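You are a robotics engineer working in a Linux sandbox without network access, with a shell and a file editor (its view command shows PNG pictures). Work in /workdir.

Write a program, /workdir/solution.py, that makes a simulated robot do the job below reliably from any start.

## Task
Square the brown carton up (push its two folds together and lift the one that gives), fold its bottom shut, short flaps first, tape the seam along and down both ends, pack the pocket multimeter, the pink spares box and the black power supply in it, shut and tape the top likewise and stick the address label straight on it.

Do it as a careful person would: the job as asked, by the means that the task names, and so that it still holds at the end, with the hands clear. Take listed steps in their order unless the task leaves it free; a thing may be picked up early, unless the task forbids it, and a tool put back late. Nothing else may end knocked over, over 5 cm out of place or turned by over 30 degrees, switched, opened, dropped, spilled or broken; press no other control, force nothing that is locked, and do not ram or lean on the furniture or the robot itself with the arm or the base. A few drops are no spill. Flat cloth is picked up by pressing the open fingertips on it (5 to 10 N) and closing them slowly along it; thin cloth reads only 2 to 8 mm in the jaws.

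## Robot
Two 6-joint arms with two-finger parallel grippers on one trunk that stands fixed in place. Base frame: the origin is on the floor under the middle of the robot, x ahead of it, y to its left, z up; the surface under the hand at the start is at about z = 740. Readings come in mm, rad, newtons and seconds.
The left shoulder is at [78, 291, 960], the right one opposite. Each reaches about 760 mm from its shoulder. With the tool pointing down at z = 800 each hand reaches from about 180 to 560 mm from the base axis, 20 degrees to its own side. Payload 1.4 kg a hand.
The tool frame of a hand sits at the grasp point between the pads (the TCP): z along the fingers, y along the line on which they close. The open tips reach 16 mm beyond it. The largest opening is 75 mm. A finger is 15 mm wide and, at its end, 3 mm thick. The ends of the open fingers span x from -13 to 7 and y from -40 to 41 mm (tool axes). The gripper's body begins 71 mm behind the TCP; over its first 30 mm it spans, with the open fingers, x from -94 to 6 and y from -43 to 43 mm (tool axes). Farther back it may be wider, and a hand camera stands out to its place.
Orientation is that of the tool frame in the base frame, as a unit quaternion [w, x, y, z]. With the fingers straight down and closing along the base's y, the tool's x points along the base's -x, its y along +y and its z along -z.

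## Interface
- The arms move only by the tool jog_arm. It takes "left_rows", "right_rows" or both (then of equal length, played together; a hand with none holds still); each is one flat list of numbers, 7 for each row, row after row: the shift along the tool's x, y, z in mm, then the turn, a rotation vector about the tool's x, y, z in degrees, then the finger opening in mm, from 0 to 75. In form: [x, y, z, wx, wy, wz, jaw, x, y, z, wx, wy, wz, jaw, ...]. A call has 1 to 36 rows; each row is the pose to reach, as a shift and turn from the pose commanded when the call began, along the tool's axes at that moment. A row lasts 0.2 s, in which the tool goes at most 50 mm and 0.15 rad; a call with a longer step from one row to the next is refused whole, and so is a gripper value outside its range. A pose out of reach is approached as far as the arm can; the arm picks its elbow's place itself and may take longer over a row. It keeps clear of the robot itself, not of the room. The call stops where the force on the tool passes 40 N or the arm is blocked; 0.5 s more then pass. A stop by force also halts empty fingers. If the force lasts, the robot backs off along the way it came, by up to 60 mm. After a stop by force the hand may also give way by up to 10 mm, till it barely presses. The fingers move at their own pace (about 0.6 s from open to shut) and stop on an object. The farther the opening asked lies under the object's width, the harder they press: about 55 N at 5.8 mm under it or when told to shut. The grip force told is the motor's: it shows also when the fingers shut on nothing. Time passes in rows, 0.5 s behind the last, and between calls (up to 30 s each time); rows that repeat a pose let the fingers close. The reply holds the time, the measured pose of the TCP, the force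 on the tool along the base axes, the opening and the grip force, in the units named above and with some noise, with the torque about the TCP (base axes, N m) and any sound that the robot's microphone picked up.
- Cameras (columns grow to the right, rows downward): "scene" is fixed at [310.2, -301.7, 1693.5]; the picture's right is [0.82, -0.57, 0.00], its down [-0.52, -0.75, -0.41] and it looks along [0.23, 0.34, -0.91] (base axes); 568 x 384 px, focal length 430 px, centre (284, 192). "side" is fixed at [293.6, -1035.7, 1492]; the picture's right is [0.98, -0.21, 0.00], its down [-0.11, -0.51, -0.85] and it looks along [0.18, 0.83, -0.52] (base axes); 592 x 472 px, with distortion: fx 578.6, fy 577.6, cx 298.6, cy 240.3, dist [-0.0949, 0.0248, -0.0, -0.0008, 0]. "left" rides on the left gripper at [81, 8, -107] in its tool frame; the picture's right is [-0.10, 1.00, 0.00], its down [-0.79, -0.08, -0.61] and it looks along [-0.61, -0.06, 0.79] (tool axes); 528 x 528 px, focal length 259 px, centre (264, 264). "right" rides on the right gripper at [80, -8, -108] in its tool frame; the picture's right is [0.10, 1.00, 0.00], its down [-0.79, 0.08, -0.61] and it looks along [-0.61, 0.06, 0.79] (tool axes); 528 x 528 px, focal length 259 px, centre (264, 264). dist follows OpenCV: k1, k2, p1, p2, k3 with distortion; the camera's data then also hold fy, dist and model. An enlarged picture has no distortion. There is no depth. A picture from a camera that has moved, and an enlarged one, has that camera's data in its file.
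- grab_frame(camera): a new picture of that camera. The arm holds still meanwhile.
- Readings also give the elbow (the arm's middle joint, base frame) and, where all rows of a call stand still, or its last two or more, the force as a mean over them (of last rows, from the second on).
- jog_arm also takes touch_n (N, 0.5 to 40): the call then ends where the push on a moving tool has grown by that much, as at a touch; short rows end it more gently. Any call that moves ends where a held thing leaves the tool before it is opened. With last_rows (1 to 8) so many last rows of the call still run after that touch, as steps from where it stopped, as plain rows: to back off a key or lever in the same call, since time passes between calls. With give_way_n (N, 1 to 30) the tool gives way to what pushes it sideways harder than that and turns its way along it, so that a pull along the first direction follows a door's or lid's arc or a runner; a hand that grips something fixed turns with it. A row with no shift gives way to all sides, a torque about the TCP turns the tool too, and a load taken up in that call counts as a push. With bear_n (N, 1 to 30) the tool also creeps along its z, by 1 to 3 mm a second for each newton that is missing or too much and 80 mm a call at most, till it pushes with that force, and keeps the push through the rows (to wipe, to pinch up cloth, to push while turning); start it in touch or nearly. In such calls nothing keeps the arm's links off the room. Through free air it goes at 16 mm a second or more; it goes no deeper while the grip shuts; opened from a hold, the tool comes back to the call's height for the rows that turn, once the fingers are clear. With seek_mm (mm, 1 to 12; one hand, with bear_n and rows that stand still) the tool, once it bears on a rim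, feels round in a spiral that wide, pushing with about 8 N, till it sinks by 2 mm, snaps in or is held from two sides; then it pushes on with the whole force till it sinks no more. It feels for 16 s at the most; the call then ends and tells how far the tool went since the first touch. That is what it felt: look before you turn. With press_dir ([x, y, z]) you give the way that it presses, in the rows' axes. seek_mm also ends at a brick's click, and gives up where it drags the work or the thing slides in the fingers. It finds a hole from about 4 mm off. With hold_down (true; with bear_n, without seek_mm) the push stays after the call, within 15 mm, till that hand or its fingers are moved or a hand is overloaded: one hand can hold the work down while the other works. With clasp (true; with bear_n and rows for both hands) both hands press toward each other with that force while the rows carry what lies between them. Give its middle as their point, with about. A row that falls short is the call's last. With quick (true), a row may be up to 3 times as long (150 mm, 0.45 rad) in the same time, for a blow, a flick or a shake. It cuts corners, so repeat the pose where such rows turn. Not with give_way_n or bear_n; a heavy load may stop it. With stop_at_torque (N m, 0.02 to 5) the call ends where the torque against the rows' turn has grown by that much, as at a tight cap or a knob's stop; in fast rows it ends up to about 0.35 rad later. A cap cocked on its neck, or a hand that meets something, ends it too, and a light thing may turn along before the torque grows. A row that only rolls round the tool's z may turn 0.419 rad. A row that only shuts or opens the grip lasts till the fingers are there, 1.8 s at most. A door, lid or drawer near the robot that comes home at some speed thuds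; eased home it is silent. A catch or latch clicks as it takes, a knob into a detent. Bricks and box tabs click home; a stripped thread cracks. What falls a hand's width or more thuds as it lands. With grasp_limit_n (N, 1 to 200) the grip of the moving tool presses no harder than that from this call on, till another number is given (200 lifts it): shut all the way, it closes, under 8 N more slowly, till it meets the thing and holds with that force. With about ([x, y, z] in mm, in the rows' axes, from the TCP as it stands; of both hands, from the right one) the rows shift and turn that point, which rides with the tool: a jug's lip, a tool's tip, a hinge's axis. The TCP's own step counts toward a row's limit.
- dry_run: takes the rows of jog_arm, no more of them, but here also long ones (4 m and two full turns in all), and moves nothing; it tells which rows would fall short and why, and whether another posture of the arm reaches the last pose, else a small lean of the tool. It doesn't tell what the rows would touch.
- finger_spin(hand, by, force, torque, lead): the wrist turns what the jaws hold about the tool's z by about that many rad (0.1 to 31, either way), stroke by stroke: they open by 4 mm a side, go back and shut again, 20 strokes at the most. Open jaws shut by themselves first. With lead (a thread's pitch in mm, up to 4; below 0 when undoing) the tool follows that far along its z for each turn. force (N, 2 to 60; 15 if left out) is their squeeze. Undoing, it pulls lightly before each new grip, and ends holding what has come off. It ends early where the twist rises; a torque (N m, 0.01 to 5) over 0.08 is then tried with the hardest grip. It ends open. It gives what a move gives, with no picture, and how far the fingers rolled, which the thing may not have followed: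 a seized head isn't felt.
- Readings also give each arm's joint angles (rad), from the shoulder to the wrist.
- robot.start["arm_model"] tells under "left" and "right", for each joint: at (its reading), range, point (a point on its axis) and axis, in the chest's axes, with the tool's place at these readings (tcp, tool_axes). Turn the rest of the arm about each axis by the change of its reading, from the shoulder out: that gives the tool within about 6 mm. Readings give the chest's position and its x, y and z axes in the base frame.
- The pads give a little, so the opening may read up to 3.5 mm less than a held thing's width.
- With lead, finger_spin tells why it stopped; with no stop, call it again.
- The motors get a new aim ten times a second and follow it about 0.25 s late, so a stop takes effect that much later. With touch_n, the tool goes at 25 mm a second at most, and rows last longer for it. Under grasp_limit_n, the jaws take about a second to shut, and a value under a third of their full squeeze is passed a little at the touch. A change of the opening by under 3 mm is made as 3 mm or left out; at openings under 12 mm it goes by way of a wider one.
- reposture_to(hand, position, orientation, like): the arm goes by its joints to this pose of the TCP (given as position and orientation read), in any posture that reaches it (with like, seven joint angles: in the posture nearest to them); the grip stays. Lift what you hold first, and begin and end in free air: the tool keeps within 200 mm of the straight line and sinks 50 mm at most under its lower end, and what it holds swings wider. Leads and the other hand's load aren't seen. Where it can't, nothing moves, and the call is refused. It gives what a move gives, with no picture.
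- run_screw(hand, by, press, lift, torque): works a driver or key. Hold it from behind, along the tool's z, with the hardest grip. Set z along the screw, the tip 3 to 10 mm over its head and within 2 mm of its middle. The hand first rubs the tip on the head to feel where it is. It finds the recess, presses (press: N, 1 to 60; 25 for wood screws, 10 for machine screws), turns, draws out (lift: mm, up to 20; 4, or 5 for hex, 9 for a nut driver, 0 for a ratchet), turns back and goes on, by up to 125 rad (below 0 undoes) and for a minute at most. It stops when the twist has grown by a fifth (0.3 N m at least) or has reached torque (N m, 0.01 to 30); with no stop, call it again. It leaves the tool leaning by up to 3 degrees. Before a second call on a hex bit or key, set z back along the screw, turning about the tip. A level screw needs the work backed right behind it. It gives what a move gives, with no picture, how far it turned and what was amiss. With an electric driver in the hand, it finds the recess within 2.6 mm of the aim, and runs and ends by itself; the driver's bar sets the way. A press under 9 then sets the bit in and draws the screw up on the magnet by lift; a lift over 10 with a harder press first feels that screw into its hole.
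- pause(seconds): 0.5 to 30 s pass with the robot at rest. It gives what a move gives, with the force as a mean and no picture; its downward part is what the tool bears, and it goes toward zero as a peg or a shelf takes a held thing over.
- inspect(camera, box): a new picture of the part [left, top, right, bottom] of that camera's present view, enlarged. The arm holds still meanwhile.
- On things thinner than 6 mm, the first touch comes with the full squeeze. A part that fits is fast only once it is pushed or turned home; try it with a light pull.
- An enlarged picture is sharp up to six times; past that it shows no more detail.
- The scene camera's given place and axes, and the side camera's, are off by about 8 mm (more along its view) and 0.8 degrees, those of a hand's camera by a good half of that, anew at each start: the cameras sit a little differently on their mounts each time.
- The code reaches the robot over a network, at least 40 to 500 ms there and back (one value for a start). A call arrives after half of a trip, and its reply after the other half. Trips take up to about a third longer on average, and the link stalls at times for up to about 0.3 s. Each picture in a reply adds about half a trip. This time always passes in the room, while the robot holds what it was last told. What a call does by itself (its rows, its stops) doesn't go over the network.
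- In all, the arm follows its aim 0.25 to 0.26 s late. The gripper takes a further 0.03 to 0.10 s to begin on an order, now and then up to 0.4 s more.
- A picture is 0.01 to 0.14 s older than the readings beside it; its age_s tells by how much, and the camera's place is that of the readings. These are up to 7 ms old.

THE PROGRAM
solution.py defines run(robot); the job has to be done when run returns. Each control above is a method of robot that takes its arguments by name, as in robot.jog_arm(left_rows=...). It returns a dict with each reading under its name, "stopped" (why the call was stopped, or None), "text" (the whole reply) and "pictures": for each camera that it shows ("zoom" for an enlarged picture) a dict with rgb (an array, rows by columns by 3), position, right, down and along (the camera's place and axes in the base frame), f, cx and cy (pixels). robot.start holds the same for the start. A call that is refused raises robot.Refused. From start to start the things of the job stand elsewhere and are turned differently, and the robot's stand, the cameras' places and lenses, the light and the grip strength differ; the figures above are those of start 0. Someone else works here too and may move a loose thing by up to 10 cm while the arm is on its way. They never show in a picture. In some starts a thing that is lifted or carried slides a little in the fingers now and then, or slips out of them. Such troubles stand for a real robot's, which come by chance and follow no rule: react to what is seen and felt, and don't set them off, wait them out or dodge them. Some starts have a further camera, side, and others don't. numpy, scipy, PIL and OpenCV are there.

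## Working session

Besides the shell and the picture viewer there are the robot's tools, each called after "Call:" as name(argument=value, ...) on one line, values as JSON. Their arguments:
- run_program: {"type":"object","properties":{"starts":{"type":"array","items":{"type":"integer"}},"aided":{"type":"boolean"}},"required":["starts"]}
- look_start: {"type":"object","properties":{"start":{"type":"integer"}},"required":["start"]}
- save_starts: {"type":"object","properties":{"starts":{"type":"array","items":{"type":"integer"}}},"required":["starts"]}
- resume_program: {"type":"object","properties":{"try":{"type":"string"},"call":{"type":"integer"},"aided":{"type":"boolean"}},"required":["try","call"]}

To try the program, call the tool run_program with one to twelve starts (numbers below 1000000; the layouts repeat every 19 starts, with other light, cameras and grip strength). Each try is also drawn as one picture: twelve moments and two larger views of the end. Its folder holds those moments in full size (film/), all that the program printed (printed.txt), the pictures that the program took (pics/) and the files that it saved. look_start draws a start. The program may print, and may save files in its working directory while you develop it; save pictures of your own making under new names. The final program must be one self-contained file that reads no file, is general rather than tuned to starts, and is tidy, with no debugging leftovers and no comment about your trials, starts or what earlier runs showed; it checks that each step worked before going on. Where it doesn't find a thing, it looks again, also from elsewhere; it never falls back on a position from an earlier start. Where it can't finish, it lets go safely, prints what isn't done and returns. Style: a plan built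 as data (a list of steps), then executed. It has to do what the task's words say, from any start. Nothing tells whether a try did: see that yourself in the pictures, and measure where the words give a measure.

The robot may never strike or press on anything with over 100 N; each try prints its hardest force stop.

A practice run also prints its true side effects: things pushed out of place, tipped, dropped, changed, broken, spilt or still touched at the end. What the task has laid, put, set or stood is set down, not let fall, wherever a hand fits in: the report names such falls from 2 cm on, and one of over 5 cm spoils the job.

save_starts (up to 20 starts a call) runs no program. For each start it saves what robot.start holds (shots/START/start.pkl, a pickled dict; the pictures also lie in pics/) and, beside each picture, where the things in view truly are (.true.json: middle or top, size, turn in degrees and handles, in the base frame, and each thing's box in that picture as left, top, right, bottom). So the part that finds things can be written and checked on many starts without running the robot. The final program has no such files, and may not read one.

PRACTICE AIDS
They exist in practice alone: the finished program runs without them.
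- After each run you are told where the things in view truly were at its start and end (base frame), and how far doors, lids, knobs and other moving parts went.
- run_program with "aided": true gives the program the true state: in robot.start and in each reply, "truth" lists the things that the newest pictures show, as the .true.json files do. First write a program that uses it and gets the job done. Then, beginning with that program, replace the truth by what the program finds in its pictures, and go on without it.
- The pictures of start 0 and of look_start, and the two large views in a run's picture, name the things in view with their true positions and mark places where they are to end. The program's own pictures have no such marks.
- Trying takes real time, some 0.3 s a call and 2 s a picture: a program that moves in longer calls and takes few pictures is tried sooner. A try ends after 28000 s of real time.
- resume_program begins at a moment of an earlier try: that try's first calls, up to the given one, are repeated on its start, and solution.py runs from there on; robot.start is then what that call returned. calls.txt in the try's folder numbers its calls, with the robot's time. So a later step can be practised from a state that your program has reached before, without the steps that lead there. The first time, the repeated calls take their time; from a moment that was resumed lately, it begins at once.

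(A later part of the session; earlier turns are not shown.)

```bash
cd /workdir && cat src/world.py src/cam.py src/edges.py
```

```text
class Box:
    def __init__(self, pose, size):
        self.pose, self.half = pose, np.array(size, float) / 2

    def distance(self, points):
        q = np.abs((points - self.pose.p) @ self.pose.R) - self.half
        return np.linalg.norm(np.maximum(q, 0), axis=-1) + np.minimum(q.max(-1), 0)

    def at(self, place):
        return Box(place @ self.pose, 2 * self.half)


def block(pose, x, y, z):
    """A box given by its spans along the axes of a pose."""
    spans = np.array([x, y, z], float)
    return Box(pose @ Pose(spans.mean(1)), np.abs(spans[:, 1] - spans[:, 0]))


def level(p, yaw):
    return Pose(p, rot(UP, yaw))


def string_of_balls(a, b, radius, step=None, n=None):
    n = n or max(1, math.ceil(norm(np.subtract(b, a)) / (step or radius)))
    return np.column_stack([np.linspace(a, b, n + 1), np.full(n + 1, radius)])


@functools.lru_cache(None)
def hand_balls(side, jaw):
    """The hand as balls (x, y, z, radius) in the TCP's axes."""
    eye = (86, 8 if side == "left" else -8, -114)
    parts = [string_of_balls((-43, 0, -120), (-43, 0, -165), 34), string_of_balls((-10, 0, -135), eye, 8, 16), [(*eye, 19)]]
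    for s in (-1, 1):
        for f in np.linspace(0, 1, 8):
            for y in (jaw / 2 + 1.5, jaw / 2 + 1.5 + 20 * f):
                parts.append(string_of_balls((6, s * y, 15 - 86 * f), (-7 - 86 * f, s * y, 15 - 86 * f), 1.5, 16))
        for y in (15, 42):
            parts.append(string_of_balls((-8, s * y, -86), (-80, s * y, -86), 15))
    return np.vstack(parts)


def arm_balls(side, tcp, jaw, carried=None):
    """Hand, wrist and arm as balls in the base frame."""
    balls = hand_balls(side, round(jaw / 5) * 5)
    if carried is not None:
        balls = np.vstack([balls, carried])
    q = joints_for(side, tcp.p, tcp.R)[0]
    r = heading(math.degrees(q[0]) * (-1 if side == "left" else 1))
    along = lambda pitch: r * math.sin(pitch) + UP * math.cos(pitch)
    elbow = vec(60, 300 if side == "left" else -300, 960) + r * 20 + along(q[1]) * UPPER
    knuckle = tcp @ vec(-CRANK, 0, -HAND)
    wrist = knuckle - along(q[1] + q[2] + q[3]) * WRIST
    return np.vstack([carried_along(tcp, balls),
                      string_of_balls(knuckle, wrist, 46, n=2), string_of_balls(wrist, elbow, 44, n=FOREARM_BALLS - 1)])


def clearance(balls, boxes):
    return min((np.min(b.distance(balls[:, :3]) - balls[:, 3]) for b in boxes), default=500.0)


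def apart(balls, others):
    return np.min(cdist(balls[:, :3], others[:, :3]) - balls[:, 3:] - others[:, 3])


TABLE_TOP = block(ORIGIN, (-500, 1500), (-1500, 1500), (0, TABLE))
STAND = [block(ORIGIN, (-300, 168), (-450, 450), (0, 884)), *(block(ORIGIN, (0, 120), (s * 245, s * 355), (0, 1005)) for s in (-1, 1))]
TRUNK_FRONT, FOREARM_BALLS = 95.0, 7

LONG, WIDE, HIGH, FLAP, CARD = 220.0, 150.0, 96.0, 76.0, 3.5
ON_FLAPS, ON_BOTTOM = HIGH + FLAP, HIGH + CARD


class Carton:
    """The opened carton. Its pose lies in the middle of its lower end, x to the right, z to its upper end;
    rim is the height of the upper creases, skew how far it is out of square, folded how far the upper flaps are bent in."""
    PLACES = {"left": (-1, 0), "right": (1, 0), "near": (0, -1), "far": (0, 1)}

    def __init__(self, pose, rim, skew=0.0, **folded):
        self.pose, self.rim, self.skew = pose, rim, skew
        self.folded = {**dict.fromkeys(self.PLACES, 0.0), **folded}
        self.u, self.t = pose.R[:, 0], cross(UP, pose.R[:, 0])
        self.stands = pose.R[2, 2] > 0.7
        self.place = level((*(pose @ vec(0, 0, rim - HIGH / 2))[:2], TABLE), bearing(self.u))

    def bent(self, **folded):
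        return Carton(self.pose, self.rim, self.skew, **{**self.folded, **folded})

    def moved(self, pose):
        return Carton(pose, self.rim, self.skew, **self.folded)

    def loose(self):
        """The flaps that have been bent and lie uppermost."""
        bent = [name for name, angle in self.folded.items() if angle > 15]
        return [name for name in bent if name not in SIDES] or bent

    def at(self, x=0.0, y=0.0, z=0.0):
        return self.pose @ vec(x, y, self.rim + z)

    def flap(self, name, angle=None):
        """A flap's pose: in the middle of its crease, y outward from its face, z toward its free edge."""
        (x, y), s, c = self.PLACES[name], sin(self.skew), cos(self.skew)
        out, up = self.pose.R @ vec(x * c, y - x * s, 0), self.pose.R[:, 2]
        upright = Pose(self.at(x * LONG / 2 + y * s * WIDE / 2, y * c * WIDE / 2, -CARD * abs(x)), frame(up, y=out))
        return upright.turned(cross(out, up), self.folded[name] if angle is None else angle)

    def leaf(self, name, angle=None):
        half = (WIDE if self.PLACES[name][0] else LONG) / 2 - 3
        return block(self.flap(name, angle), (-half, half), (0, CARD), (0, FLAP))

    def boxes(self):
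        parts = []
        for name, (x, _) in self.PLACES.items():
            crease, half, wall = self.flap(name, 0), (WIDE if x else LONG) / 2, HIGH - 2 * CARD * abs(x)
            parts += [self.leaf(name), block(crease, (-half, half), (0, CARD), (-wall, 0))]
            if self.rim == ON_FLAPS:
                parts.append(block(crease, (3 - half, half - 3), (0, CARD), (-wall - FLAP, -wall)))
        if self.rim == ON_BOTTOM:
            parts.append(block(self.pose, (-LONG / 2, LONG / 2), (-WIDE / 2, WIDE / 2), (0, 2 * CARD)))
        return parts


def lying(place, rim, skew=0.0):
    """The carton on its side with the upper end toward the robot; place is on the table under the middle of its walls."""
    return Carton(place @ Pose((0, rim - HIGH / 2, WIDE / 2 * cos(skew) + CARD), rot((1, 0, 0), 90)), rim, skew)


def flat_carton(place, opened=2.0):
    """The panels of the carton lying on its front wall; place is under the middle of that wall, x toward the right fold."""
    boxes, corner = [], place @ Pose((-LONG / 2, 0, CARD + 1))
    for length, turn in ((LONG, opened), (WIDE, 180 - opened), (LONG, opened), (WIDE, 0)):
        crease = HIGH / 2 - (CARD if length == WIDE else 0)
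        boxes.append(block(corner, (0, length), (-crease, crease), (-CARD, 0)))
        boxes += [block(corner, (3, length - 3), (s * crease, s * (crease + FLAP)), (-CARD, 0)) for s in (-1, 1)]
        corner = corner @ Pose((length, 0, 0), rot((0, -1, 0), turn))
    return boxes


def brick(x, y, z):
    return block(ORIGIN, (-x / 2, x / 2), (-y / 2, y / 2), (0, z))


def carried_along(place, balls):
    return np.column_stack([place @ balls[:, :3], balls[:, 3]])


FLAT, GUN, LABEL, LEAFLET = "flat carton", "tape gun", "address label", "leaflet"
ITEMS = {"pocket multimeter": (105.0, 55.0, 29.0), "pink spares box": (90.0, 50.0, 28.0), "black power supply": (80.0, 45.0, 30.0)}
LABEL_HEIGHT, SHEET = 75.0, Pose((0, 0, 0), rot((-1, 0, 0), 28))

# Each thing's axes start on the table: under an item's middle (x along it), the label's middle (y into the feeder),
# the middle of the leaflet's foot (y backward) and the middle of the gun's roll (x toward its nose).
BODIES = {**{name: [brick(*size)] for name, size in ITEMS.items()},
          FLAT: [block(ORIGIN, (-110, 260), (-124, 124), (0, 13))],
          LABEL: [block(ORIGIN, (-60, 60), (-33, 85), (0, 76)), block(ORIGIN, (-39, 39), (-58, 0), (73, 77))],
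          LEAFLET: [block(SHEET, (-210, 210), (0, 100), (0, 300))],
          GUN: [block(level((0, 0, 0), yaw), (-52, 52), (-24, 24), (0, 56)) for yaw in (0, 45, 90, 135)]
          + [block(ORIGIN, (-186, -55), (-37, -13), (0, 46)), block(level((0, 0, 0), -30), (50, 132), (-14, 24), (0, 58))]}
ROLLER, HANDLE = Pose((103.5, -61, 30)), vec(-88, -25.5, 26)
GUN_BALLS = np.vstack([[(28 * cos(a), 28 * sin(a), 30, 27) for a in range(0, 360, 45)],
                       string_of_balls((-175, -25, 30), (-60, -25, 30), 16), string_of_balls((104, -61, 10), (104, -61, 46), 12),
                       string_of_balls((88, -38, 8), (88, -38, 50), 7), string_of_balls((-55, -40, 3), (95, -60, 3), 5, 15)])


def item_balls(name):
    length, width, height = ITEMS[name]
    r = height / 2
    return np.vstack([string_of_balls((r - length / 2, y, r), (length / 2 - r, y, r), r) for y in (r - width / 2, width / 2 - r)])


# How a thing is held: its width at the grip, the opening and the force for it, its shape, its working point and its load.
Hold = collections.namedtuple("Hold", "width opening force balls point load")
HOLDS = {**{name: Hold(size[1] - 2, size[1] + 20, 22, item_balls(name), ORIGIN, (1.0, UP * 15)) for name, size in ITEMS.items()},
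         GUN: Hold(22, 60, 200, GUN_BALLS, ROLLER, (4.0, vec(-105, 50, -5)))}
class View:
    """A picture of a hand's camera: pose.R has the picture's right, down and along as columns."""

    def __init__(self, pic, side, read, true, slip, balls):
        self.rgb, self.side, self.read = pic["rgb"], side, read
        self.f, self.centre = pic["f"], vec(pic["cx"], pic["cy"]) - 0.5
        axes = np.column_stack([pic["right"], pic["down"], pic["along"]])
        self.mount = read.inv() @ Pose(pic["position"], Rotation.from_matrix(axes).as_matrix())
        self.pose = true @ self.mount @ slip
        self.free = np.ones(self.rgb.shape[:2], np.uint8)
        for (x, y, z), r in zip(self.pose.inv() @ balls[:, :3], balls[:, 3]):
            if z > r + 25:
                radius = self.f * (r + 8) * norm((x, y, z)) / z ** 2
                cv2.circle(self.free, tuple(int(c) for c in self.centre + self.f * vec(x, y) / z), int(min(radius, 400)), 0, -1)
        self.free[:3], self.free[-3:], self.free[:, :3], self.free[:, -3:] = 0, 0, 0, 0
        shade = np.log(cv2.GaussianBlur(self.rgb.astype(np.float32), (0, 0), 0.8) + 8)
        self.shade, self.edges = shade - self.wood(shade), edge_map(shade, self.free)

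    def wood(self, shade):
        """The shade that the table top has in this picture."""
        uv = self.project([(x, y, TABLE) for x in range(330, 620, 12) for y in range(-650, 300, 12)])
        seen = self.pick(uv, shade)[self.pick(uv, self.free) > 0]
        seen = seen if len(seen) > 40 else shade[self.free > 0]
        woody = np.all(np.abs(np.diff(seen) + (0.3, 0.38)) < (0.2, 0.28), axis=1)
        return np.median(seen[woody] if woody.sum() > 20 else seen, axis=0)

    def place(self, flaws):
        """The camera's true pose."""
        return flaws.true(self.read) @ self.mount @ flaws.slip

    def project(self, points):
        q = (np.asarray(points, float) - self.pose.p) @ self.pose.R
        return q[..., :2] / np.maximum(q[..., 2:], 1.0) * self.f + self.centre

    def rays(self, uv):
        """Unit rays through these pixels, in the camera's axes."""
        xy = (np.asarray(uv, float) - self.centre) / self.f
        rays = np.concatenate([xy, np.ones_like(xy[..., :1])], -1)
        return rays / np.linalg.norm(rays, axis=-1, keepdims=True)

    def pick(self, uv, image):
        """An image's nearest pixels."""
        h, w = image.shape[:2]
        return image[np.clip(uv[..., 1] + 0.5, 0, h - 1).astype(int), np.clip(uv[..., 0] + 0.5, 0, w - 1).astype(int)]

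    def sample(self, uv, image):
        """An image's values between pixels; uv is a table of places."""
        uv = np.asarray(uv, np.float32)
        return cv2.remap(image, uv[..., 0], uv[..., 1], cv2.INTER_LINEAR, borderMode=cv2.BORDER_REPLICATE)

    def shows(self, points, boxes):
        return (self.pick(self.project(points), self.free) > 0) & in_sight(points, self.pose.p, boxes)

    def edges_near(self, points, ways, offsets):
        """The pixels and normals of points on lines, and how clear an edge runs beside each, by offset."""
        uv = self.project(points)
        along = self.project(points + ways) - uv
        normal = along[:, ::-1] * (1, -1) / (np.linalg.norm(along, axis=1, keepdims=True) + 1e-9)
        found = self.sample(uv[:, None] + normal[:, None] * offsets[:, None], self.edges)
        return uv, normal, np.sum(found * doubled(normal)[:, None], -1)


def feature_tracks(views):
    """Points that at least three views show: for each sighting the view, the point and the ray."""
    sift, rays, marks, links = cv2.SIFT_create(1500, contrastThreshold=0.025, enable_precise_upscale=True), [], [], []
    for view in views:
        spots, described = sift.detectAndCompute(cv2.cvtColor(view.rgb, cv2.COLOR_RGB2GRAY), view.free)
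        rays.append(view.rays(np.reshape([s.pt for s in spots], (-1, 2))))
        marks.append(np.sqrt(described / described.sum(1, keepdims=True)) if spots else np.zeros((0, 128)))
    first = np.cumsum([0] + [len(r) for r in rays])
    for i, j in itertools.combinations([k for k, r in enumerate(rays) if len(r) > 20], 2):
        alike = marks[i] @ marks[j].T
        b, (second, best) = alike.argmax(1), np.partition(alike, -2, axis=1)[:, -2:].T
        a = np.nonzero((alike.argmax(0)[b] == np.arange(len(b))) & (1 - best < 0.62 * (1 - second)))[0]
        normal = np.cross(rays[i][a] @ views[i].pose.R.T, rays[j][b[a]] @ views[j].pose.R.T)
        base = views[j].pose.p - views[i].pose.p
        a = a[np.abs(normal @ base) < 0.15 * norm(base) + 20 * np.linalg.norm(normal, axis=1)]
        if len(a) >= 14:
            p, q = rays[i][a], rays[j][b[a]]
            good = cv2.findEssentialMat(p[:, :2] / p[:, 2:], q[:, :2] / q[:, 2:], np.eye(3), cv2.RANSAC, 0.999, 0.004)[1]
            if good is not None and good.sum() >= 13:
                a = a[good.ravel() > 0]
                links.append(np.column_stack([first[i] + a, first[j] + b[a]]))
    if not links:
        raise Trouble("the pictures have nothing in common")
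    links = np.vstack(links)
    point = connected_components(coo_matrix((np.ones(len(links)), links.T), (first[-1],) * 2), directed=False)[1]
    seer = np.repeat(np.arange(len(views)), np.diff(first))
    sightings, seers = np.bincount(point), np.bincount(np.unique(point * len(views) + seer) // len(views))
    keep = ((sightings >= 3) & (sightings == seers))[point]
    return seer[keep], np.unique(point[keep], return_inverse=True)[1], np.vstack(rays)[keep]


def triangulate(poses, seer, point, rays, weight):
    """Where the rays of each point meet; by how much (rad) and at what distance each ray passes it."""
    eyes = np.array([p.p for p in poses])[seer]
    along = np.einsum("nij,nj->ni", np.array([p.R for p in poses])[seer], rays)
    across = (np.eye(3) - along[:, :, None] * along[:, None, :]) * weight[:, None, None]
    total = lambda table: np.column_stack([np.bincount(point, column) for column in table.T])
    places = np.linalg.solve(total(across.reshape(-1, 9)).reshape(-1, 3, 3) + 1e-12 * np.eye(3),
                             total(np.einsum("nij,nj->ni", across, eyes))[..., None])[..., 0]
    distance = np.linalg.norm(places[point] - eyes, axis=1)
    return places, (places[point] - eyes) / distance[:, None] - along, distance


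def calibrate(views):
    """The arms' flaws that make the views agree, by side."""
    tracks = feature_tracks(views)

    def errors(x):
        return {s: Flaws(s, y) for s, y in zip(SIDES, x.reshape(2, -1))}

    def meet(x, weight):
        found = errors(x)
        return triangulate([v.place(found[v.side]) for v in views], *tracks, weight)

    x, trust, distance = np.zeros(36), np.ones(len(tracks[0])), 400.0
    for scale in vec(20, 12, 8, 5, 3, 2, 1.5, 1.5, 1.5) / 260:
        for _ in range(3):
            _, miss, distance = meet(x, trust * (400 / np.clip(distance, 100, 3000)) ** 2)
            trust = 1 / (1 + np.sum(miss ** 2, 1) / scale ** 2) ** 2 + 1e-6
        weight = trust * (400 / np.clip(distance, 100, 3000)) ** 2
        rest = lambda x: (meet(x, weight)[1] * np.sqrt(trust)[:, None] / scale).ravel()
        r = rest(x)
        J = np.column_stack([(rest(x + step * 1e-3) - r) / 1e-3 for step in np.eye(36)])
        x = x - np.linalg.solve(J.T @ J + np.eye(36), J.T @ r + x)
    good = np.linalg.norm(miss, axis=1) < 0.006
    if min(np.sum(good & np.array([v.side == s for v in views])[tracks[0]]) for s in SIDES) < 150:
        raise Trouble("the pictures do not agree")
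    return errors(x)
COLOURS = {"yellow": ((0.0, -0.65, 0.05), (0.12, 0.35, 0.45)), "pink": ((0.13, 0.31, 0.15), (0.1, 0.12, 0.4)),
           "black": ((-0.15, 0.27, -0.75), (0.12, 0.17, 0.4)), "white": ((-0.21, 0.29, 0.5), (0.12, 0.14, 0.3)),
           "orange": ((0.17, -0.4, -0.05), (0.12, 0.22, 0.4)), "blue": ((-0.52, 0.62, -0.2), (0.22, 0.22, 0.45)),
           "wood": ((0.0, 0.0, 0.0), (0.06, 0.12, 0.45))}
PIXEL = 2.0


class Outline:
    """What a thing looks like: points on the edges of boxes and on further lines, and points of known colour."""

    def __init__(self, boxes=(), lines=(), step=14.0, **colours):
        lines = list(lines)
        for box in boxes:
            for axis in np.nonzero(box.half > 4)[0]:
                for corner in itertools.product(*[(1,) if k == axis else (-1, 1) for k in range(3)]):
                    lines.append(box.pose @ (box.half * corner * [(1, 1, 1), 1 - 2 * np.eye(3)[axis]]))
        counts = [max(1, int(norm(b - a) / step + 0.371)) for a, b in lines]
        self.boxes, self.colours = list(boxes), {name: np.array(points, float) for name, points in colours.items()}
        self.points = np.vstack([a + np.outer((np.arange(n) + 0.5) / n, b - a) for (a, b), n in zip(lines, counts)])
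        self.ways = np.repeat([unit(b - a) for a, b in lines], counts, axis=0)

    def at(self, place):
        moved = copy.copy(self)
        moved.points, moved.ways = place @ self.points, self.ways @ place.R.T
        moved.boxes = [b.at(place) for b in self.boxes]
        moved.colours = {name: place @ points for name, points in self.colours.items()}
        return moved


def loop(points):
    points = np.array(points, float)
    return list(zip(points, np.roll(points, 1, axis=0)))


def circle(centre, radius, n):
    return [centre + heading(360 * k / n) * radius for k in range(n)]


def rectangle(x, y, z):
    return [(x / 2, y / 2, z), (-x / 2, y / 2, z), (-x / 2, -y / 2, z), (x / 2, -y / 2, z)]


def border(x, y, z):
    return [a + (b - a) * f for a, b in loop(rectangle(x, y, z)) for f in (0, 0.25, 0.5, 0.75)]


def in_sight(points, eye, boxes):
    """Which of the points no box hides from the eye."""
    seen = np.ones(len(points), bool)
    for box in boxes:
        start, half = box.pose.inv() @ eye, np.maximum(box.half - 0.3, 0.01)
        along = (points - eye) @ box.pose.R + 1e-9
        a, b = (-half - start) / along, (half - start) / along
        seen &= np.minimum(a, b).max(1) > np.minimum(np.maximum(a, b).min(1), 1)
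    return seen


def edge_map(shade, free):
    """How clear an edge runs through each pixel (0 to about 1), as a vector at twice the angle of its normal."""
    gx, gy = (cv2.Sobel(shade, -1, *d) / 8 for d in ((1, 0), (0, 1)))
    xx, xy, yy = (np.mean(a * b, -1) for a, b in ((gx, gx), (gx, gy), (gy, gy)))
    grain = 5 * np.median((xx + yy)[free > 0]) + 0.008 ** 2
    return np.dstack([xx - yy, 2 * xy]) * (0.7 / grain / (1 + (xx + yy) / grain) ** 0.9 * free)[..., None].astype(np.float32)


def doubled(normal):
    return np.stack([normal[..., 0] ** 2 - normal[..., 1] ** 2, 2 * normal[..., 0] * normal[..., 1]], -1)


def likeness(shade, colour):
    """How well (0 to 1) shades, measured against the table top, go with a colour."""
    red, green, blue = np.moveaxis(shade, -1, 0)
    middle, spread = np.float32(COLOURS[colour])
    return np.exp(-np.sum(((np.stack([red - green, blue - green, green], -1) - middle) / spread) ** 2, -1) ** 2 / 4)


def plan(views, low, size, z, colours=(), edges=False):
    """Maps of colours and edges on a level grid (rows along y); near and steep views count most."""
    x, y = np.meshgrid(*(low[k] + PIXEL * np.arange(size[k]) for k in (0, 1)))
    grid, maps, total = np.dstack([x, y, np.full(x.shape, z)]), {}, 1e-3
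    for view in views:
        uv = view.project(grid)
        free = view.pick(uv, view.free)
        if free.sum() > 50:
            shade, height = view.sample(uv, view.shade), view.pose.p[2] - z
            weight = np.float32(free * (300 * height ** 2 / np.sum((grid - view.pose.p) ** 2, -1) ** 1.5) ** 2)
            found = {colour: likeness(shade, colour)[..., None] for colour in colours}
            if edges:
                sharp = edge_map(shade, free)
                found["edges"] = 2 * (cv2.GaussianBlur(sharp, (0, 0), 1) - cv2.GaussianBlur(sharp, (0, 0), 5))
            maps = {name: maps.get(name, 0) + m * weight[..., None] for name, m in found.items()}
            total = total + weight[..., None]
    return {name: m / total for name, m in maps.items()}


def search(views, outline, place, reach, turn, count=3):
    """The likeliest places of a thing on the table, within reach (mm) and turn (degrees) of place."""
    there = outline.at(place)
    seen = np.mean([in_sight(there.points, v.pose.p, there.boxes) for v in views], axis=0) > 0.4
    seen = np.nonzero(seen & (np.abs(there.ways[:, 2]) < 0.1))[0]
    seen = seen[::1 + len(seen) // 160]
    marks = [("edges", p, w, 1 / len(seen)) for p, w in zip(outline.points[seen], outline.ways[seen])]
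    marks += [(name, p, None, 1 / len(ps) / len(outline.colours)) for name, ps in outline.colours.items() for p in ps]
    radius = max(norm(p[:2]) for _, p, _, _ in marks)
    rim, size = int(radius / PIXEL) + 2, np.broadcast_to(np.int32(np.array(reach) * 2 / PIXEL + 1), 2)
    low, storey = place.p[:2] - np.array(reach), lambda p: 5 * round(p[2] / 5)
    maps = {}
    for z in {storey(p) for _, p, _, _ in marks}:
        names = {name for name, p, _, _ in marks if storey(p) == z}
        maps[z] = plan(views, low - rim * PIXEL, size + 2 * rim, TABLE + z, names - {"edges"}, "edges" in names)
    found = []
    for yaw in bearing(place.R[:, 0]) + np.linspace(-turn, turn, 1 + 2 * math.ceil(turn * radius / 380)):
        R, score = rot(UP, yaw), np.zeros(size[::-1], np.float32)
        for name, p, way, weight in marks:
            if name in maps[storey(p)]:
                i, j = np.rint((R @ p)[:2] / PIXEL).astype(int) + rim
                part = maps[storey(p)][name][j:j + size[1], i:i + size[0]]
                for k, factor in enumerate([1] if way is None else -doubled(R @ way)):
                    score += part[..., k] * np.float32(weight * factor)
        j, i = np.unravel_index(score.argmax(), score.shape)
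        found.append((score[j, i], level((*low + PIXEL * vec(i, j), TABLE), yaw)))
    best = []
    for _, spot in sorted(found, key=lambda f: -f[0]):
        if all(max(np.divide(spot.gap(b), (10, 8))) > 1 for b in best):
            best.append(spot)
    return best[:count]


def refine(views, shape, x, spread, others=(), widths=(4, 3, 2, 2, 1.5, 1.2)):
    """Draw the outline shape(x) onto the nearest edges in the views; returns x and how well it is known."""
    x, first, spread = np.array(x, float), np.array(x, float), np.array(spread, float)
    for width in widths:
        outline, offsets, rows = shape(x), np.linspace(-2.5, 2.5, 31) * width, [np.zeros((0, len(x) + 1))]
        moves = np.array([shape(x + step * 0.01).points - outline.points for step in np.diag(spread)])
        for view in views:
            k = view.shows(outline.points, [*outline.boxes, *others])
            if k.any():
                uv, normal, strength = view.edges_near(outline.points[k], outline.ways[k], offsets)
                weight = np.maximum(strength, 0) ** 2 * np.exp(-0.5 * (offsets / width) ** 2) + 1e-9
                near = weight * (np.abs(offsets - offsets[weight.argmax(1), None]) < 1.3)
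                slopes = np.sum((view.project(outline.points[k] + moves[:, k]) - uv) * normal, -1).T / 0.01
                rows.append(np.column_stack([slopes, near @ offsets / near.sum(1)]) * np.sqrt(weight.max(1))[:, None] / width)
        J, r = np.vstack(rows)[:, :-1], np.vstack(rows)[:, -1]
        doubt = np.linalg.inv(J.T @ J + np.eye(len(x)))
        x += spread * (doubt @ (J.T @ r - (x - first) / spread))
    return x, spread * np.sqrt(np.diag(doubt))


def clearness(views, outline, others=()):
    """How well (0 to about 1) the views bear out the outline's edges, and the least of its colours."""
    edges, colours = [np.zeros(10)], {name: [np.zeros(1)] for name in outline.colours}
    for view in views:
        k = view.shows(outline.points, [*outline.boxes, *others])
        if k.any():
            strength = view.edges_near(outline.points[k], outline.ways[k], vec(-0.8, 0, 0.8, -7, -5, 5, 7))[2]
            edges.append(strength[:, :3].max(1) - np.maximum(strength[:, 3:].mean(1), 0))
        for name, points in outline.colours.items():
            shade = view.sample(view.project(points)[None], view.shade)[0]
            colours[name].append(likeness(shade, name)[view.shows(points, others)])
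    return np.mean(np.concatenate(edges)), min([np.mean(np.concatenate(c)) for c in colours.values()], default=1.0)
```

```bash
cd /workdir && cat src/find.py src/look.py src/plan.py
```

```text
LOOKS = {
    FLAT: Outline(flat_carton(ORIGIN), wood=np.add(border(330, 210, 10), (75, 0, 0))),
    "pocket multimeter": Outline([brick(101, 50, 22)], step=7, yellow=border(100, 50, 22), black=border(50, 30, 22)),
    "pink spares box": Outline([brick(90, 50, 28)], step=7, pink=border(84, 45, 28)),
    "black power supply": Outline([brick(78, 43, 28.5)], step=7, black=border(68, 34, 28.5), wood=border(100, 66, 28.5)),
    LABEL: Outline(lines=loop(rectangle(77, 116, LABEL_HEIGHT)), step=7, white=border(68, 106, LABEL_HEIGHT),
                   black=[(x, y, LABEL_HEIGHT) for x in (-50, 50) for y in range(-20, 80, 15)]),
    GUN: Outline([block(ORIGIN, (-186, -62), (-36, -15), (17, 43))], step=9,
                 lines=loop(circle(UP * 55, 37, 24)) + loop(circle(UP * 55, 53.7, 32)) + loop(circle(vec(103, -61, 57), 12, 10)),
                 orange=circle(UP * 55, 45, 10), blue=circle(UP * 55, 26, 6) + [(x, -25, 45) for x in range(-175, -70, 15)]),
    LEAFLET: Outline(lines=loop([SHEET @ (x, 0, z) for x, z in ((-210, 0), (210, 0), (210, 300), (-210, 300))]),
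                     white=[(x, 8, 10) for x in range(-200, 201, 25)],
                     wood=[(x, -14, 0) for x in range(-200, 201, 50)] + [(x, 8, 10) for x in (-230, -220, 220, 230)] * 2)}
CLOSE_LOOKS = {**{name: Outline(LOOKS[name].boxes, step=3) for name in ITEMS},
               GUN: Outline(LOOKS[GUN].boxes, loop(circle(UP * 55, 37, 120)) + loop(circle(UP * 55, 53.7, 160)), step=2)}
ZONES = {**dict.fromkeys([*ITEMS, LABEL], (470, 80, 300, 300)),
         FLAT: (420, -150, 240, 280), GUN: (480, -480, 260, 280), LEAFLET: (700, -200, 220, 320)}


class Sighting:
    """Where a thing seems to be, how clear its edges and its colours are there, and how loosely the edges fix it."""

    def __init__(self, found, edges, colours, doubt):
        self.found, self.edges, self.colours, self.doubt = found, edges, colours, max(doubt[:3])
        self.merit = edges + colours - self.doubt / 5
        self.sure = edges > 0.27 and colours > 0.3 and self.doubt < 1.2


def best_views(views, outline, count=8):
    middle = outline.points.mean(0)
    return sorted(views, key=lambda v: -v.shows(outline.points, ()).mean() / norm(v.pose.p - middle))[:count]


def locate(views, outline, place, reach, turn, others=()):
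    """Search and fit a rigid thing."""
    sightings = []
    for spot in [place] + search(views, outline, place, reach, turn):
        near, put = best_views(views, outline.at(spot)), lambda x: spot @ level((x[0], x[1], 0), x[2])
        x, doubt = refine(near, lambda x: outline.at(put(x)), (0, 0, 0), (6, 6, 4), others)
        sightings.append(Sighting(put(x), *clearness(near, outline.at(put(x)), others), doubt))
    return max(sightings, key=lambda s: s.merit)


def locate_held(view, outline, tcp, grip):
    """How a thing lies in the fingers, as the TCP in its axes: it can have slid along the pads and turned between them."""
    held, sightings = lambda x: Pose((x[0], x[3], x[1]), rot((0, 1, 0), x[2])) @ grip.inv(), []
    shape = lambda x: outline.at(tcp @ held(x))
    for seed in itertools.product((0, -9, 9), repeat=3):
        x, doubt = refine([view], shape, (*seed, 0), (3, 3, 3, 1), (), (12, 8, 5, 3, 2))
        sightings.append(Sighting(held(x).inv(), clearness([view], shape(x))[0] - norm(x) / 150, 1.0, doubt / 5))
    return max(sightings, key=lambda s: s.edges)


def locate_carton(views, box, reach, turn, others=(), trust=1.0):
    """Search and fit the opened carton, with its skew and the angles of its upper flaps; trust is how sure those are."""
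    stance, sightings = box.place.inv() @ box.pose, []
    for spot in [box.place] + search(views, Outline(box.moved(stance).boxes()), box.place, reach, turn, 2):
        def put(x):
            place = spot @ level((x[0], x[1], 0), x[2])
            return Carton(place if box.stands else lying(place, box.rim, x[3]).pose, box.rim, x[3], **dict(zip(box.folded, x[4:])))

        shape = lambda x: Outline(put(x).boxes(), step=10)
        spread = [6, 6, 3, 3] + [6 if name in box.loose() else 2 for name in box.folded]
        x, _ = refine(views, shape, [0, 0, 0, box.skew, *box.folded.values()], spread, others, (7, 5, 4, 3))
        found = put(x).bent(**box.folded)
        for name in box.loose() if trust == 1 else ("far", "near", *SIDES):
            if name not in SIDES or found.folded["far"] < 15:
                found = found.bent(**{name: flap_angle(views, found, name, others, trust)})
        x, doubt = refine(views, shape, [*x[:4], *found.folded.values()], spread, others, (2.5, 2, 1.5, 1.2))
        sightings.append(Sighting(put(x), *clearness(views, shape(x), others), doubt))
    return max(sightings, key=lambda s: s.merit - box.place.gap(s.found.place)[0] / 2000)


def flap_angle(views, box, name, others, trust):
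    """The angle at which the edges of a flap show best, its free edge above all; in doubt, the one that is expected."""
    others = [*others, *(b for b in box.boxes() if np.any(b.pose.p != box.leaf(name).pose.p))]

    def merit(angle):
        leaf = box.leaf(name, angle)
        end = Outline(lines=[leaf.pose @ (leaf.half * [(-1, y, 1), (1, y, 1)]) for y in (-1, 1)], step=8)
        shown = (clearness(views, end, [leaf, *others])[0] + clearness(views, Outline([leaf], step=8), others)[0]) / 1.5
        return shown - trust * np.clip(abs(angle - box.folded[name]) - 5, 0, 25) / 100

    return max(np.arange(0.0, 110.0 if name in SIDES else 91.0, 2.5), key=merit)


def table_edges(views):
    """How far ahead the table begins, and how far to the left it ends."""
    def wooden(low, size, share, axis):
        return np.quantile(plan(views, low, size, TABLE, ["wood"])["wood"][..., 0], share, axis=axis) > 0.4

    near = 130 + PIXEL * np.argmax(np.cumsum(0.5 - np.append(False, wooden(vec(130, -400), (200, 300), 0.5, 0))))
    return near, 150 + PIXEL * np.argmax(np.cumsum(wooden(vec(near + 20, 150), (190, 150), 0.75, 1) - 0.5))
EYE = Pose((81, 0, -107), rot((0, -1, 0), 20))
SURVEY = {"left": [(300, 200), (480, 240), (620, 150), (340, 0), (560, 20), (420, -150), (640, -130)],
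          "right": [(430, -590), (600, -520), (300, -330), (640, -300), (400, -130), (640, -100), (500, 60)]}
UNKNOWN = [block(ORIGIN, (150, 1100), (-900, 900), (TABLE, TABLE + 90)),
           block(ORIGIN, (615, 1100), (-900, 900), (TABLE, TABLE + 280))]


def viewpoints(hand, target, distance, dice, slant=(0, 50), count=10):
    """Free poses from which the hand's camera looks at a target, from all round."""
    poses = []
    for _ in range(600):
        lean = dice.uniform(*slant)
        sight = heading(dice.uniform(0, 360)) * sin(lean) - UP * cos(lean)
        eye = Pose(target - sight * distance * dice.uniform(0.8, 1.2), frame(sight, x=heading(dice.uniform(0, 360)) + UP * 0.3))
        pose = eye @ EYE.inv() @ hand.tool
        if hand.reach(pose) > 0.25 and hand.room(pose, 75) > 25:
            poses.append(pose)
            if len(poses) == count:
                break
    return poses


def survey_poses(hand, dice):
    """Poses that show all of the hand's side of the table, with the joints as differently bent as can be, in a short round."""
    chosen = [hand.goal]
    for x, y in SURVEY[hand.side] * 2:
        bent = np.array([hand.joints(p) for p in chosen])
        novelty = lambda pose: np.min(np.linalg.norm((bent - hand.joints(pose)) * vec(1.3, 1, 1, 1, 1, 0.5), axis=1))
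        chosen += sorted(viewpoints(hand, vec(x, y, TABLE), 380, dice, count=6), key=novelty)[-1:]
    route = [chosen.pop(0)]
    while chosen:
        chosen.sort(key=lambda pose: norm((hand.joints(pose) - hand.joints(route[-1])) * SWEEP))
        route.append(chosen.pop(0))
    return route[1:]


class Job:
    """The robot, and what is known about the things on the table."""

    def __init__(self, rig):
        self.rig, self.left, self.right = rig, rig.left, rig.right
        self.places, self.box, self.dice, self.attempt = {}, None, np.random.default_rng(1), 0
        self.edge = self.brink = self.work = self.kept_free = self.gun_home = None
        self.doubted, self.taped, self.packed = set(), set(), set()
        self.tidy = self.labelled = False

    def know(self, name, place):
        self.places[name], self.rig.world[name] = place, [b.at(place) for b in BODIES[name]]

    def know_carton(self, box):
        self.box, self.rig.world["carton"] = box, box.boxes()
        self.rig.world.pop(FLAT, None)
        self.doubted.discard(FLAT)

    def hold(self, hand, name, grip):
        """The hand has a thing in its fingers; grip is the TCP in the thing's axes."""
        self.rig.world.pop(name, None)
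        hand.held, hand.carried = name, carried_along(grip.inv(), HOLDS[name].balls)
        hand.use(grip.inv() @ HOLDS[name].point, HOLDS[name].load)

    def still_holds(self, hand):
        return hand.width > HOLDS[hand.held].width - 10

    def see_held(self, hand):
        """Find how the thing lies in the fingers now, and go by that if it has slid."""
        if not self.still_holds(hand):
            raise Trouble(f"the {hand.held} has slipped out of the fingers")
        grip = HOLDS[hand.held].point @ hand.tool.inv()
        sighting = locate_held(self.snapshot(hand.side, bare=True), CLOSE_LOOKS[hand.held], hand.pose @ hand.tool.inv(), grip)
        note("held", sighting.edges * 100, (sighting.found.inv() @ grip).p, np.degrees(rotvec(sighting.found.R.T @ grip.R))[1])
        if sighting.sure and max(grip.gap(sighting.found)) > 4:
            self.hold(hand, hand.held, sighting.found)

    def snapshot(self, side, bare=False):
        rig, hand = self.rig, self.rig.hands[side]
        picture = rig.robot.grab_frame(camera=side)["pictures"][side]
        balls = np.vstack([arm_balls(h.side, h.pose @ h.tool.inv(), h.width, None if bare else h.carried) for h in rig.hands.values()])
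        return View(picture, side, hand.read, hand.pose @ hand.tool.inv(), hand.flaws.slip, balls)

    def step_back(self, side, target, distance, slant=(15, 50)):
        """Bring a hand's camera to a near-by place from which the other arm does not hide the target."""
        hand, other = self.rig.hands[side], self.right if side == "left" else self.left

        def cost(pose):
            sight = string_of_balls(target, (pose @ hand.tool.inv() @ EYE).p, 40)
            return norm((hand.joints(pose) - hand.joints(hand.goal)) * SWEEP) - 8 * min(apart(sight, other.balls()), 30)

        poses = viewpoints(hand, target, distance, self.dice, slant)
        if poses:
            self.rig.travel(side, min(poses, key=cost))

    def glances(self, target, distance, sides, afresh):
        """Views of a target and how widely to search them: from where the hands are, then from farther and farther off."""
        if not afresh:
            yield [self.snapshot(side) for side in sides], 120, 30
        for factor, reach, turn in ((1, 120, 30), (1.1, 160, 60), (1.3, 260, 180)):
            for side in sides:
                self.step_back(side, target, distance * factor)
            yield [self.snapshot(side) for side in sides], reach, turn

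    def see(self, name, *sides, afresh=False):
        """Find a thing anew; returns how far it is from where it was thought to be."""
        old, others = self.places[name], self.rig.things(name, "table")
        for views, reach, turn in self.glances(self.rig.world[name][0].pose.p, 380 if name == FLAT else 300, sides, afresh):
            sighting = locate(views, LOOKS[name], old, reach, turn, others)
            if sighting.sure:
                self.know(name, sighting.found)
                self.doubted.discard(name)
                return norm(np.multiply(old.gap(sighting.found), (1, 2)))
        raise Trouble(f"the {name} is not to be seen")

    def see_carton(self, *sides, afresh=False, or_else=(), trust=1.0):
        """Find the opened carton anew, as it is thought to be or else in one of the other given ways."""
        old, others = self.box, self.rig.things("carton", "table")
        for views, reach, turn in self.glances(old.place.p + UP * 110, 370, sides, afresh):
            sighting = max((locate_carton(views, box, reach, min(turn, 90), others, trust) for box in (old, *or_else)),
                           key=lambda s: s.merit)
            if sighting.sure and sighting.edges > 0.33:
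                self.know_carton(sighting.found)
                return norm(np.multiply(old.pose.gap(self.box.pose), (1, 2)))
        raise Trouble("the carton is not to be seen")

    def in_place(self):
        """Whether the carton stands where the hands can work on it."""
        work, place = self.work[self.box.rim], self.box.place
        nearer = (work @ vec(-310, 0, 0) - place @ vec(-310, 0, 0))[0] if self.box.rim == ON_BOTTOM and len(self.taped) < 2 else 0
        return self.box.stands and max(np.divide(work.gap(place), (28, 10))) < 1 and nearer < 13

    def follow_carton(self, *sides):
        moved = self.see_carton(*sides)
        if moved > 10 and not self.in_place():
            raise Trouble("the carton has been moved")
        return moved

    def approach(self, keys_for, see):
        """Bring the hands to the first of some keys, look again from there, and follow if the thing has moved."""
        moved = math.inf
        for _ in range(5):
            keys = keys_for()
            sides = [side for side in SIDES if side in keys[0]]
            for side in sides:
                self.rig.travel(side, keys[0][side], keys[0].get(side + "_jaw", 0))
            if moved < 10:
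                return keys
            moved = see(*sides)
        raise Trouble("the thing does not stay in its place")


def survey(job):
    """Look the table over from many sides, learn from that how the arms differ from their readings, and find the things."""
    rig, views = job.rig, []
    rig.world["unknown"] = UNKNOWN
    park(job, *SIDES)
    for side in SIDES:
        for pose in survey_poses(rig.hands[side], job.dice):
            rig.travel(side, pose, 75)
            views.append(job.snapshot(side))
        park(job, side)
    flaws = calibrate(views)

    def find(name):
        for view in views:
            view.pose = view.place(flaws[view.side])
        x, y, *reach = ZONES[name]
        sighting = locate(views, LOOKS[name], level((x, y, TABLE), -90), reach, 90 if name in (*ITEMS, LEAFLET) else 180)
        if not sighting.sure:
            raise Trouble(f"the {name} is not to be seen")
        return sighting.found

    flat = find(FLAT)
    shape = lambda x: LOOKS[FLAT].at(flat @ level(x[:3], x[3]))
    (_, _, rise, _), _ = refine(best_views(views, shape(np.zeros(4)), 16), shape, np.zeros(4), (5, 5, 5, 1))
    for side, hand in rig.hands.items():
        flaws[side].base = flaws[side].base - UP * rise
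        hand.flaws = flaws[side]
        hand.goal = hand.pose
    for name in LOOKS:
        job.know(name, find(name))
    (job.edge, job.brink), job.gun_home = table_edges(views), job.places[GUN]
    del rig.world["unknown"]
def shut(job, rim):
    """How far one end of the carton is shut: 0 open, 1 short flaps in, 2 far flap bent, 3 long flaps in, 4 taped."""
    folded = job.box.folded
    if rim in job.taped:
        return 4
    if folded["far"] > 12:
        return 3 if min(folded["near"], folded["far"]) > 36 else 2
    return int(min(folded["left"], folded["right"]) > 70)


Step = collections.namedtuple("Step", "name action done")


def shutting(end, rim):
    steps = ((f"fold the {end}'s short flaps", fold_short_flaps), (f"bend the {end}'s far flap over them", tuck_far_flap),
             (f"fold the {end}'s long flaps", fold_long_flaps), (f"tape the {end}", tape))
    return [Step(name, action, lambda job, k=k: shut(job, rim) > k) for k, (name, action) in enumerate(steps)]


def packing(name):
    return Step(f"pack the {name}", lambda job: pack(job, name), lambda job: name in job.packed)


PLAN = [Step("look the table over", survey, lambda job: job.edge is not None),
        Step("share the table out", share_out_table, lambda job: job.work),
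        Step("lay the tape gun ready", lay_gun_ready, lambda job: job.box or gun_is_ready(job, job.places[GUN])),
        Step("make room", make_room, lambda job: job.tidy),
        Step("square the carton up", square_up, lambda job: job.box),
        Step("stand the carton up", stand_up, lambda job: job.box.stands),
        Step("slide the carton to the work place", slide_carton, Job.in_place),
        *shutting("bottom", ON_FLAPS),
        Step("turn the carton over", turn_over, lambda job: job.box.rim == ON_BOTTOM),
        *map(packing, ITEMS),
        *shutting("top", ON_BOTTOM),
        Step("put the tape gun back", return_gun, gun_is_back),
        Step("stick the label on", stick_label, lambda job: job.labelled)]


def free_hands(job):
    """Stop pushing, set down what is still in the fingers, and park the hands."""
    rig = job.rig
    rig.let_go(*SIDES)
    for side, hand in rig.hands.items():
        if hand.held and not job.still_holds(hand):
            name, place = hand.held, release(job, hand, 0)
            job.know(name, level((*place.p[:2], TABLE), bearing(job.places[name].R[:, 0])))
            job.doubted.add(name)
        if not hand.held:
            hand.use(TIP)
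            opening = min(hand.width + 14, 75) if hand.width > hand.jaw + 1.5 else hand.jaw
            rig.go({side + "_jaw": opening, "rows": 3}, {side: hand.goal @ Pose((0, 0, -25))}, speed=60)
    for side in sorted(SIDES, key=lambda side: -rig.hands[side].goal.p[2]):
        if not rig.hands[side].held:
            park(job, side)
    for side, hand in rig.hands.items():
        if hand.held:
            put_down(job, hand, job.places[hand.held])
            park(job, side)


def take_stock(job):
    """Look afresh at all that may have changed."""
    if job.box:
        box = job.box
        ways = [Carton(box.place, box.rim), lying(box.place, box.rim), lying(box.place @ level((0, 0, 0), 180), box.rim)]
        job.see_carton(*SIDES, afresh=True, or_else=ways, trust=0.3)
    for name in sorted(job.doubted):
        job.see(name, *SIDES, afresh=True)


def carry_out(job, steps):
    """Always do the first step that is not done; after trouble, clear up and take stock first. Returns the steps left."""
    tries, upset = collections.Counter(), False
    while step := next((step for step in steps if not step.done(job)), None):
        tries[step] += 1
        if tries[step] > 6:
            return steps[steps.index(step):]
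        job.attempt = tries[step] - 1
        try:
            if upset:
                free_hands(job)
                take_stock(job)
                tries[step], upset = tries[step] - 1, False
            else:
                step.action(job)
                done(job, step)
        except (Trouble, job.rig.robot.Refused) as trouble:
            print(f"{step.name}: {trouble}")
            failed(job, step, trouble)
            upset = True
    return []


def run(robot):
    job = Job(Rig(robot))
    left = carry_out(job, PLAN)
    with contextlib.suppress(Trouble, robot.Refused):
        free_hands(job)
    print("Not done: " + "; ".join(step.name for step in left) if left else "The job is done.")
```

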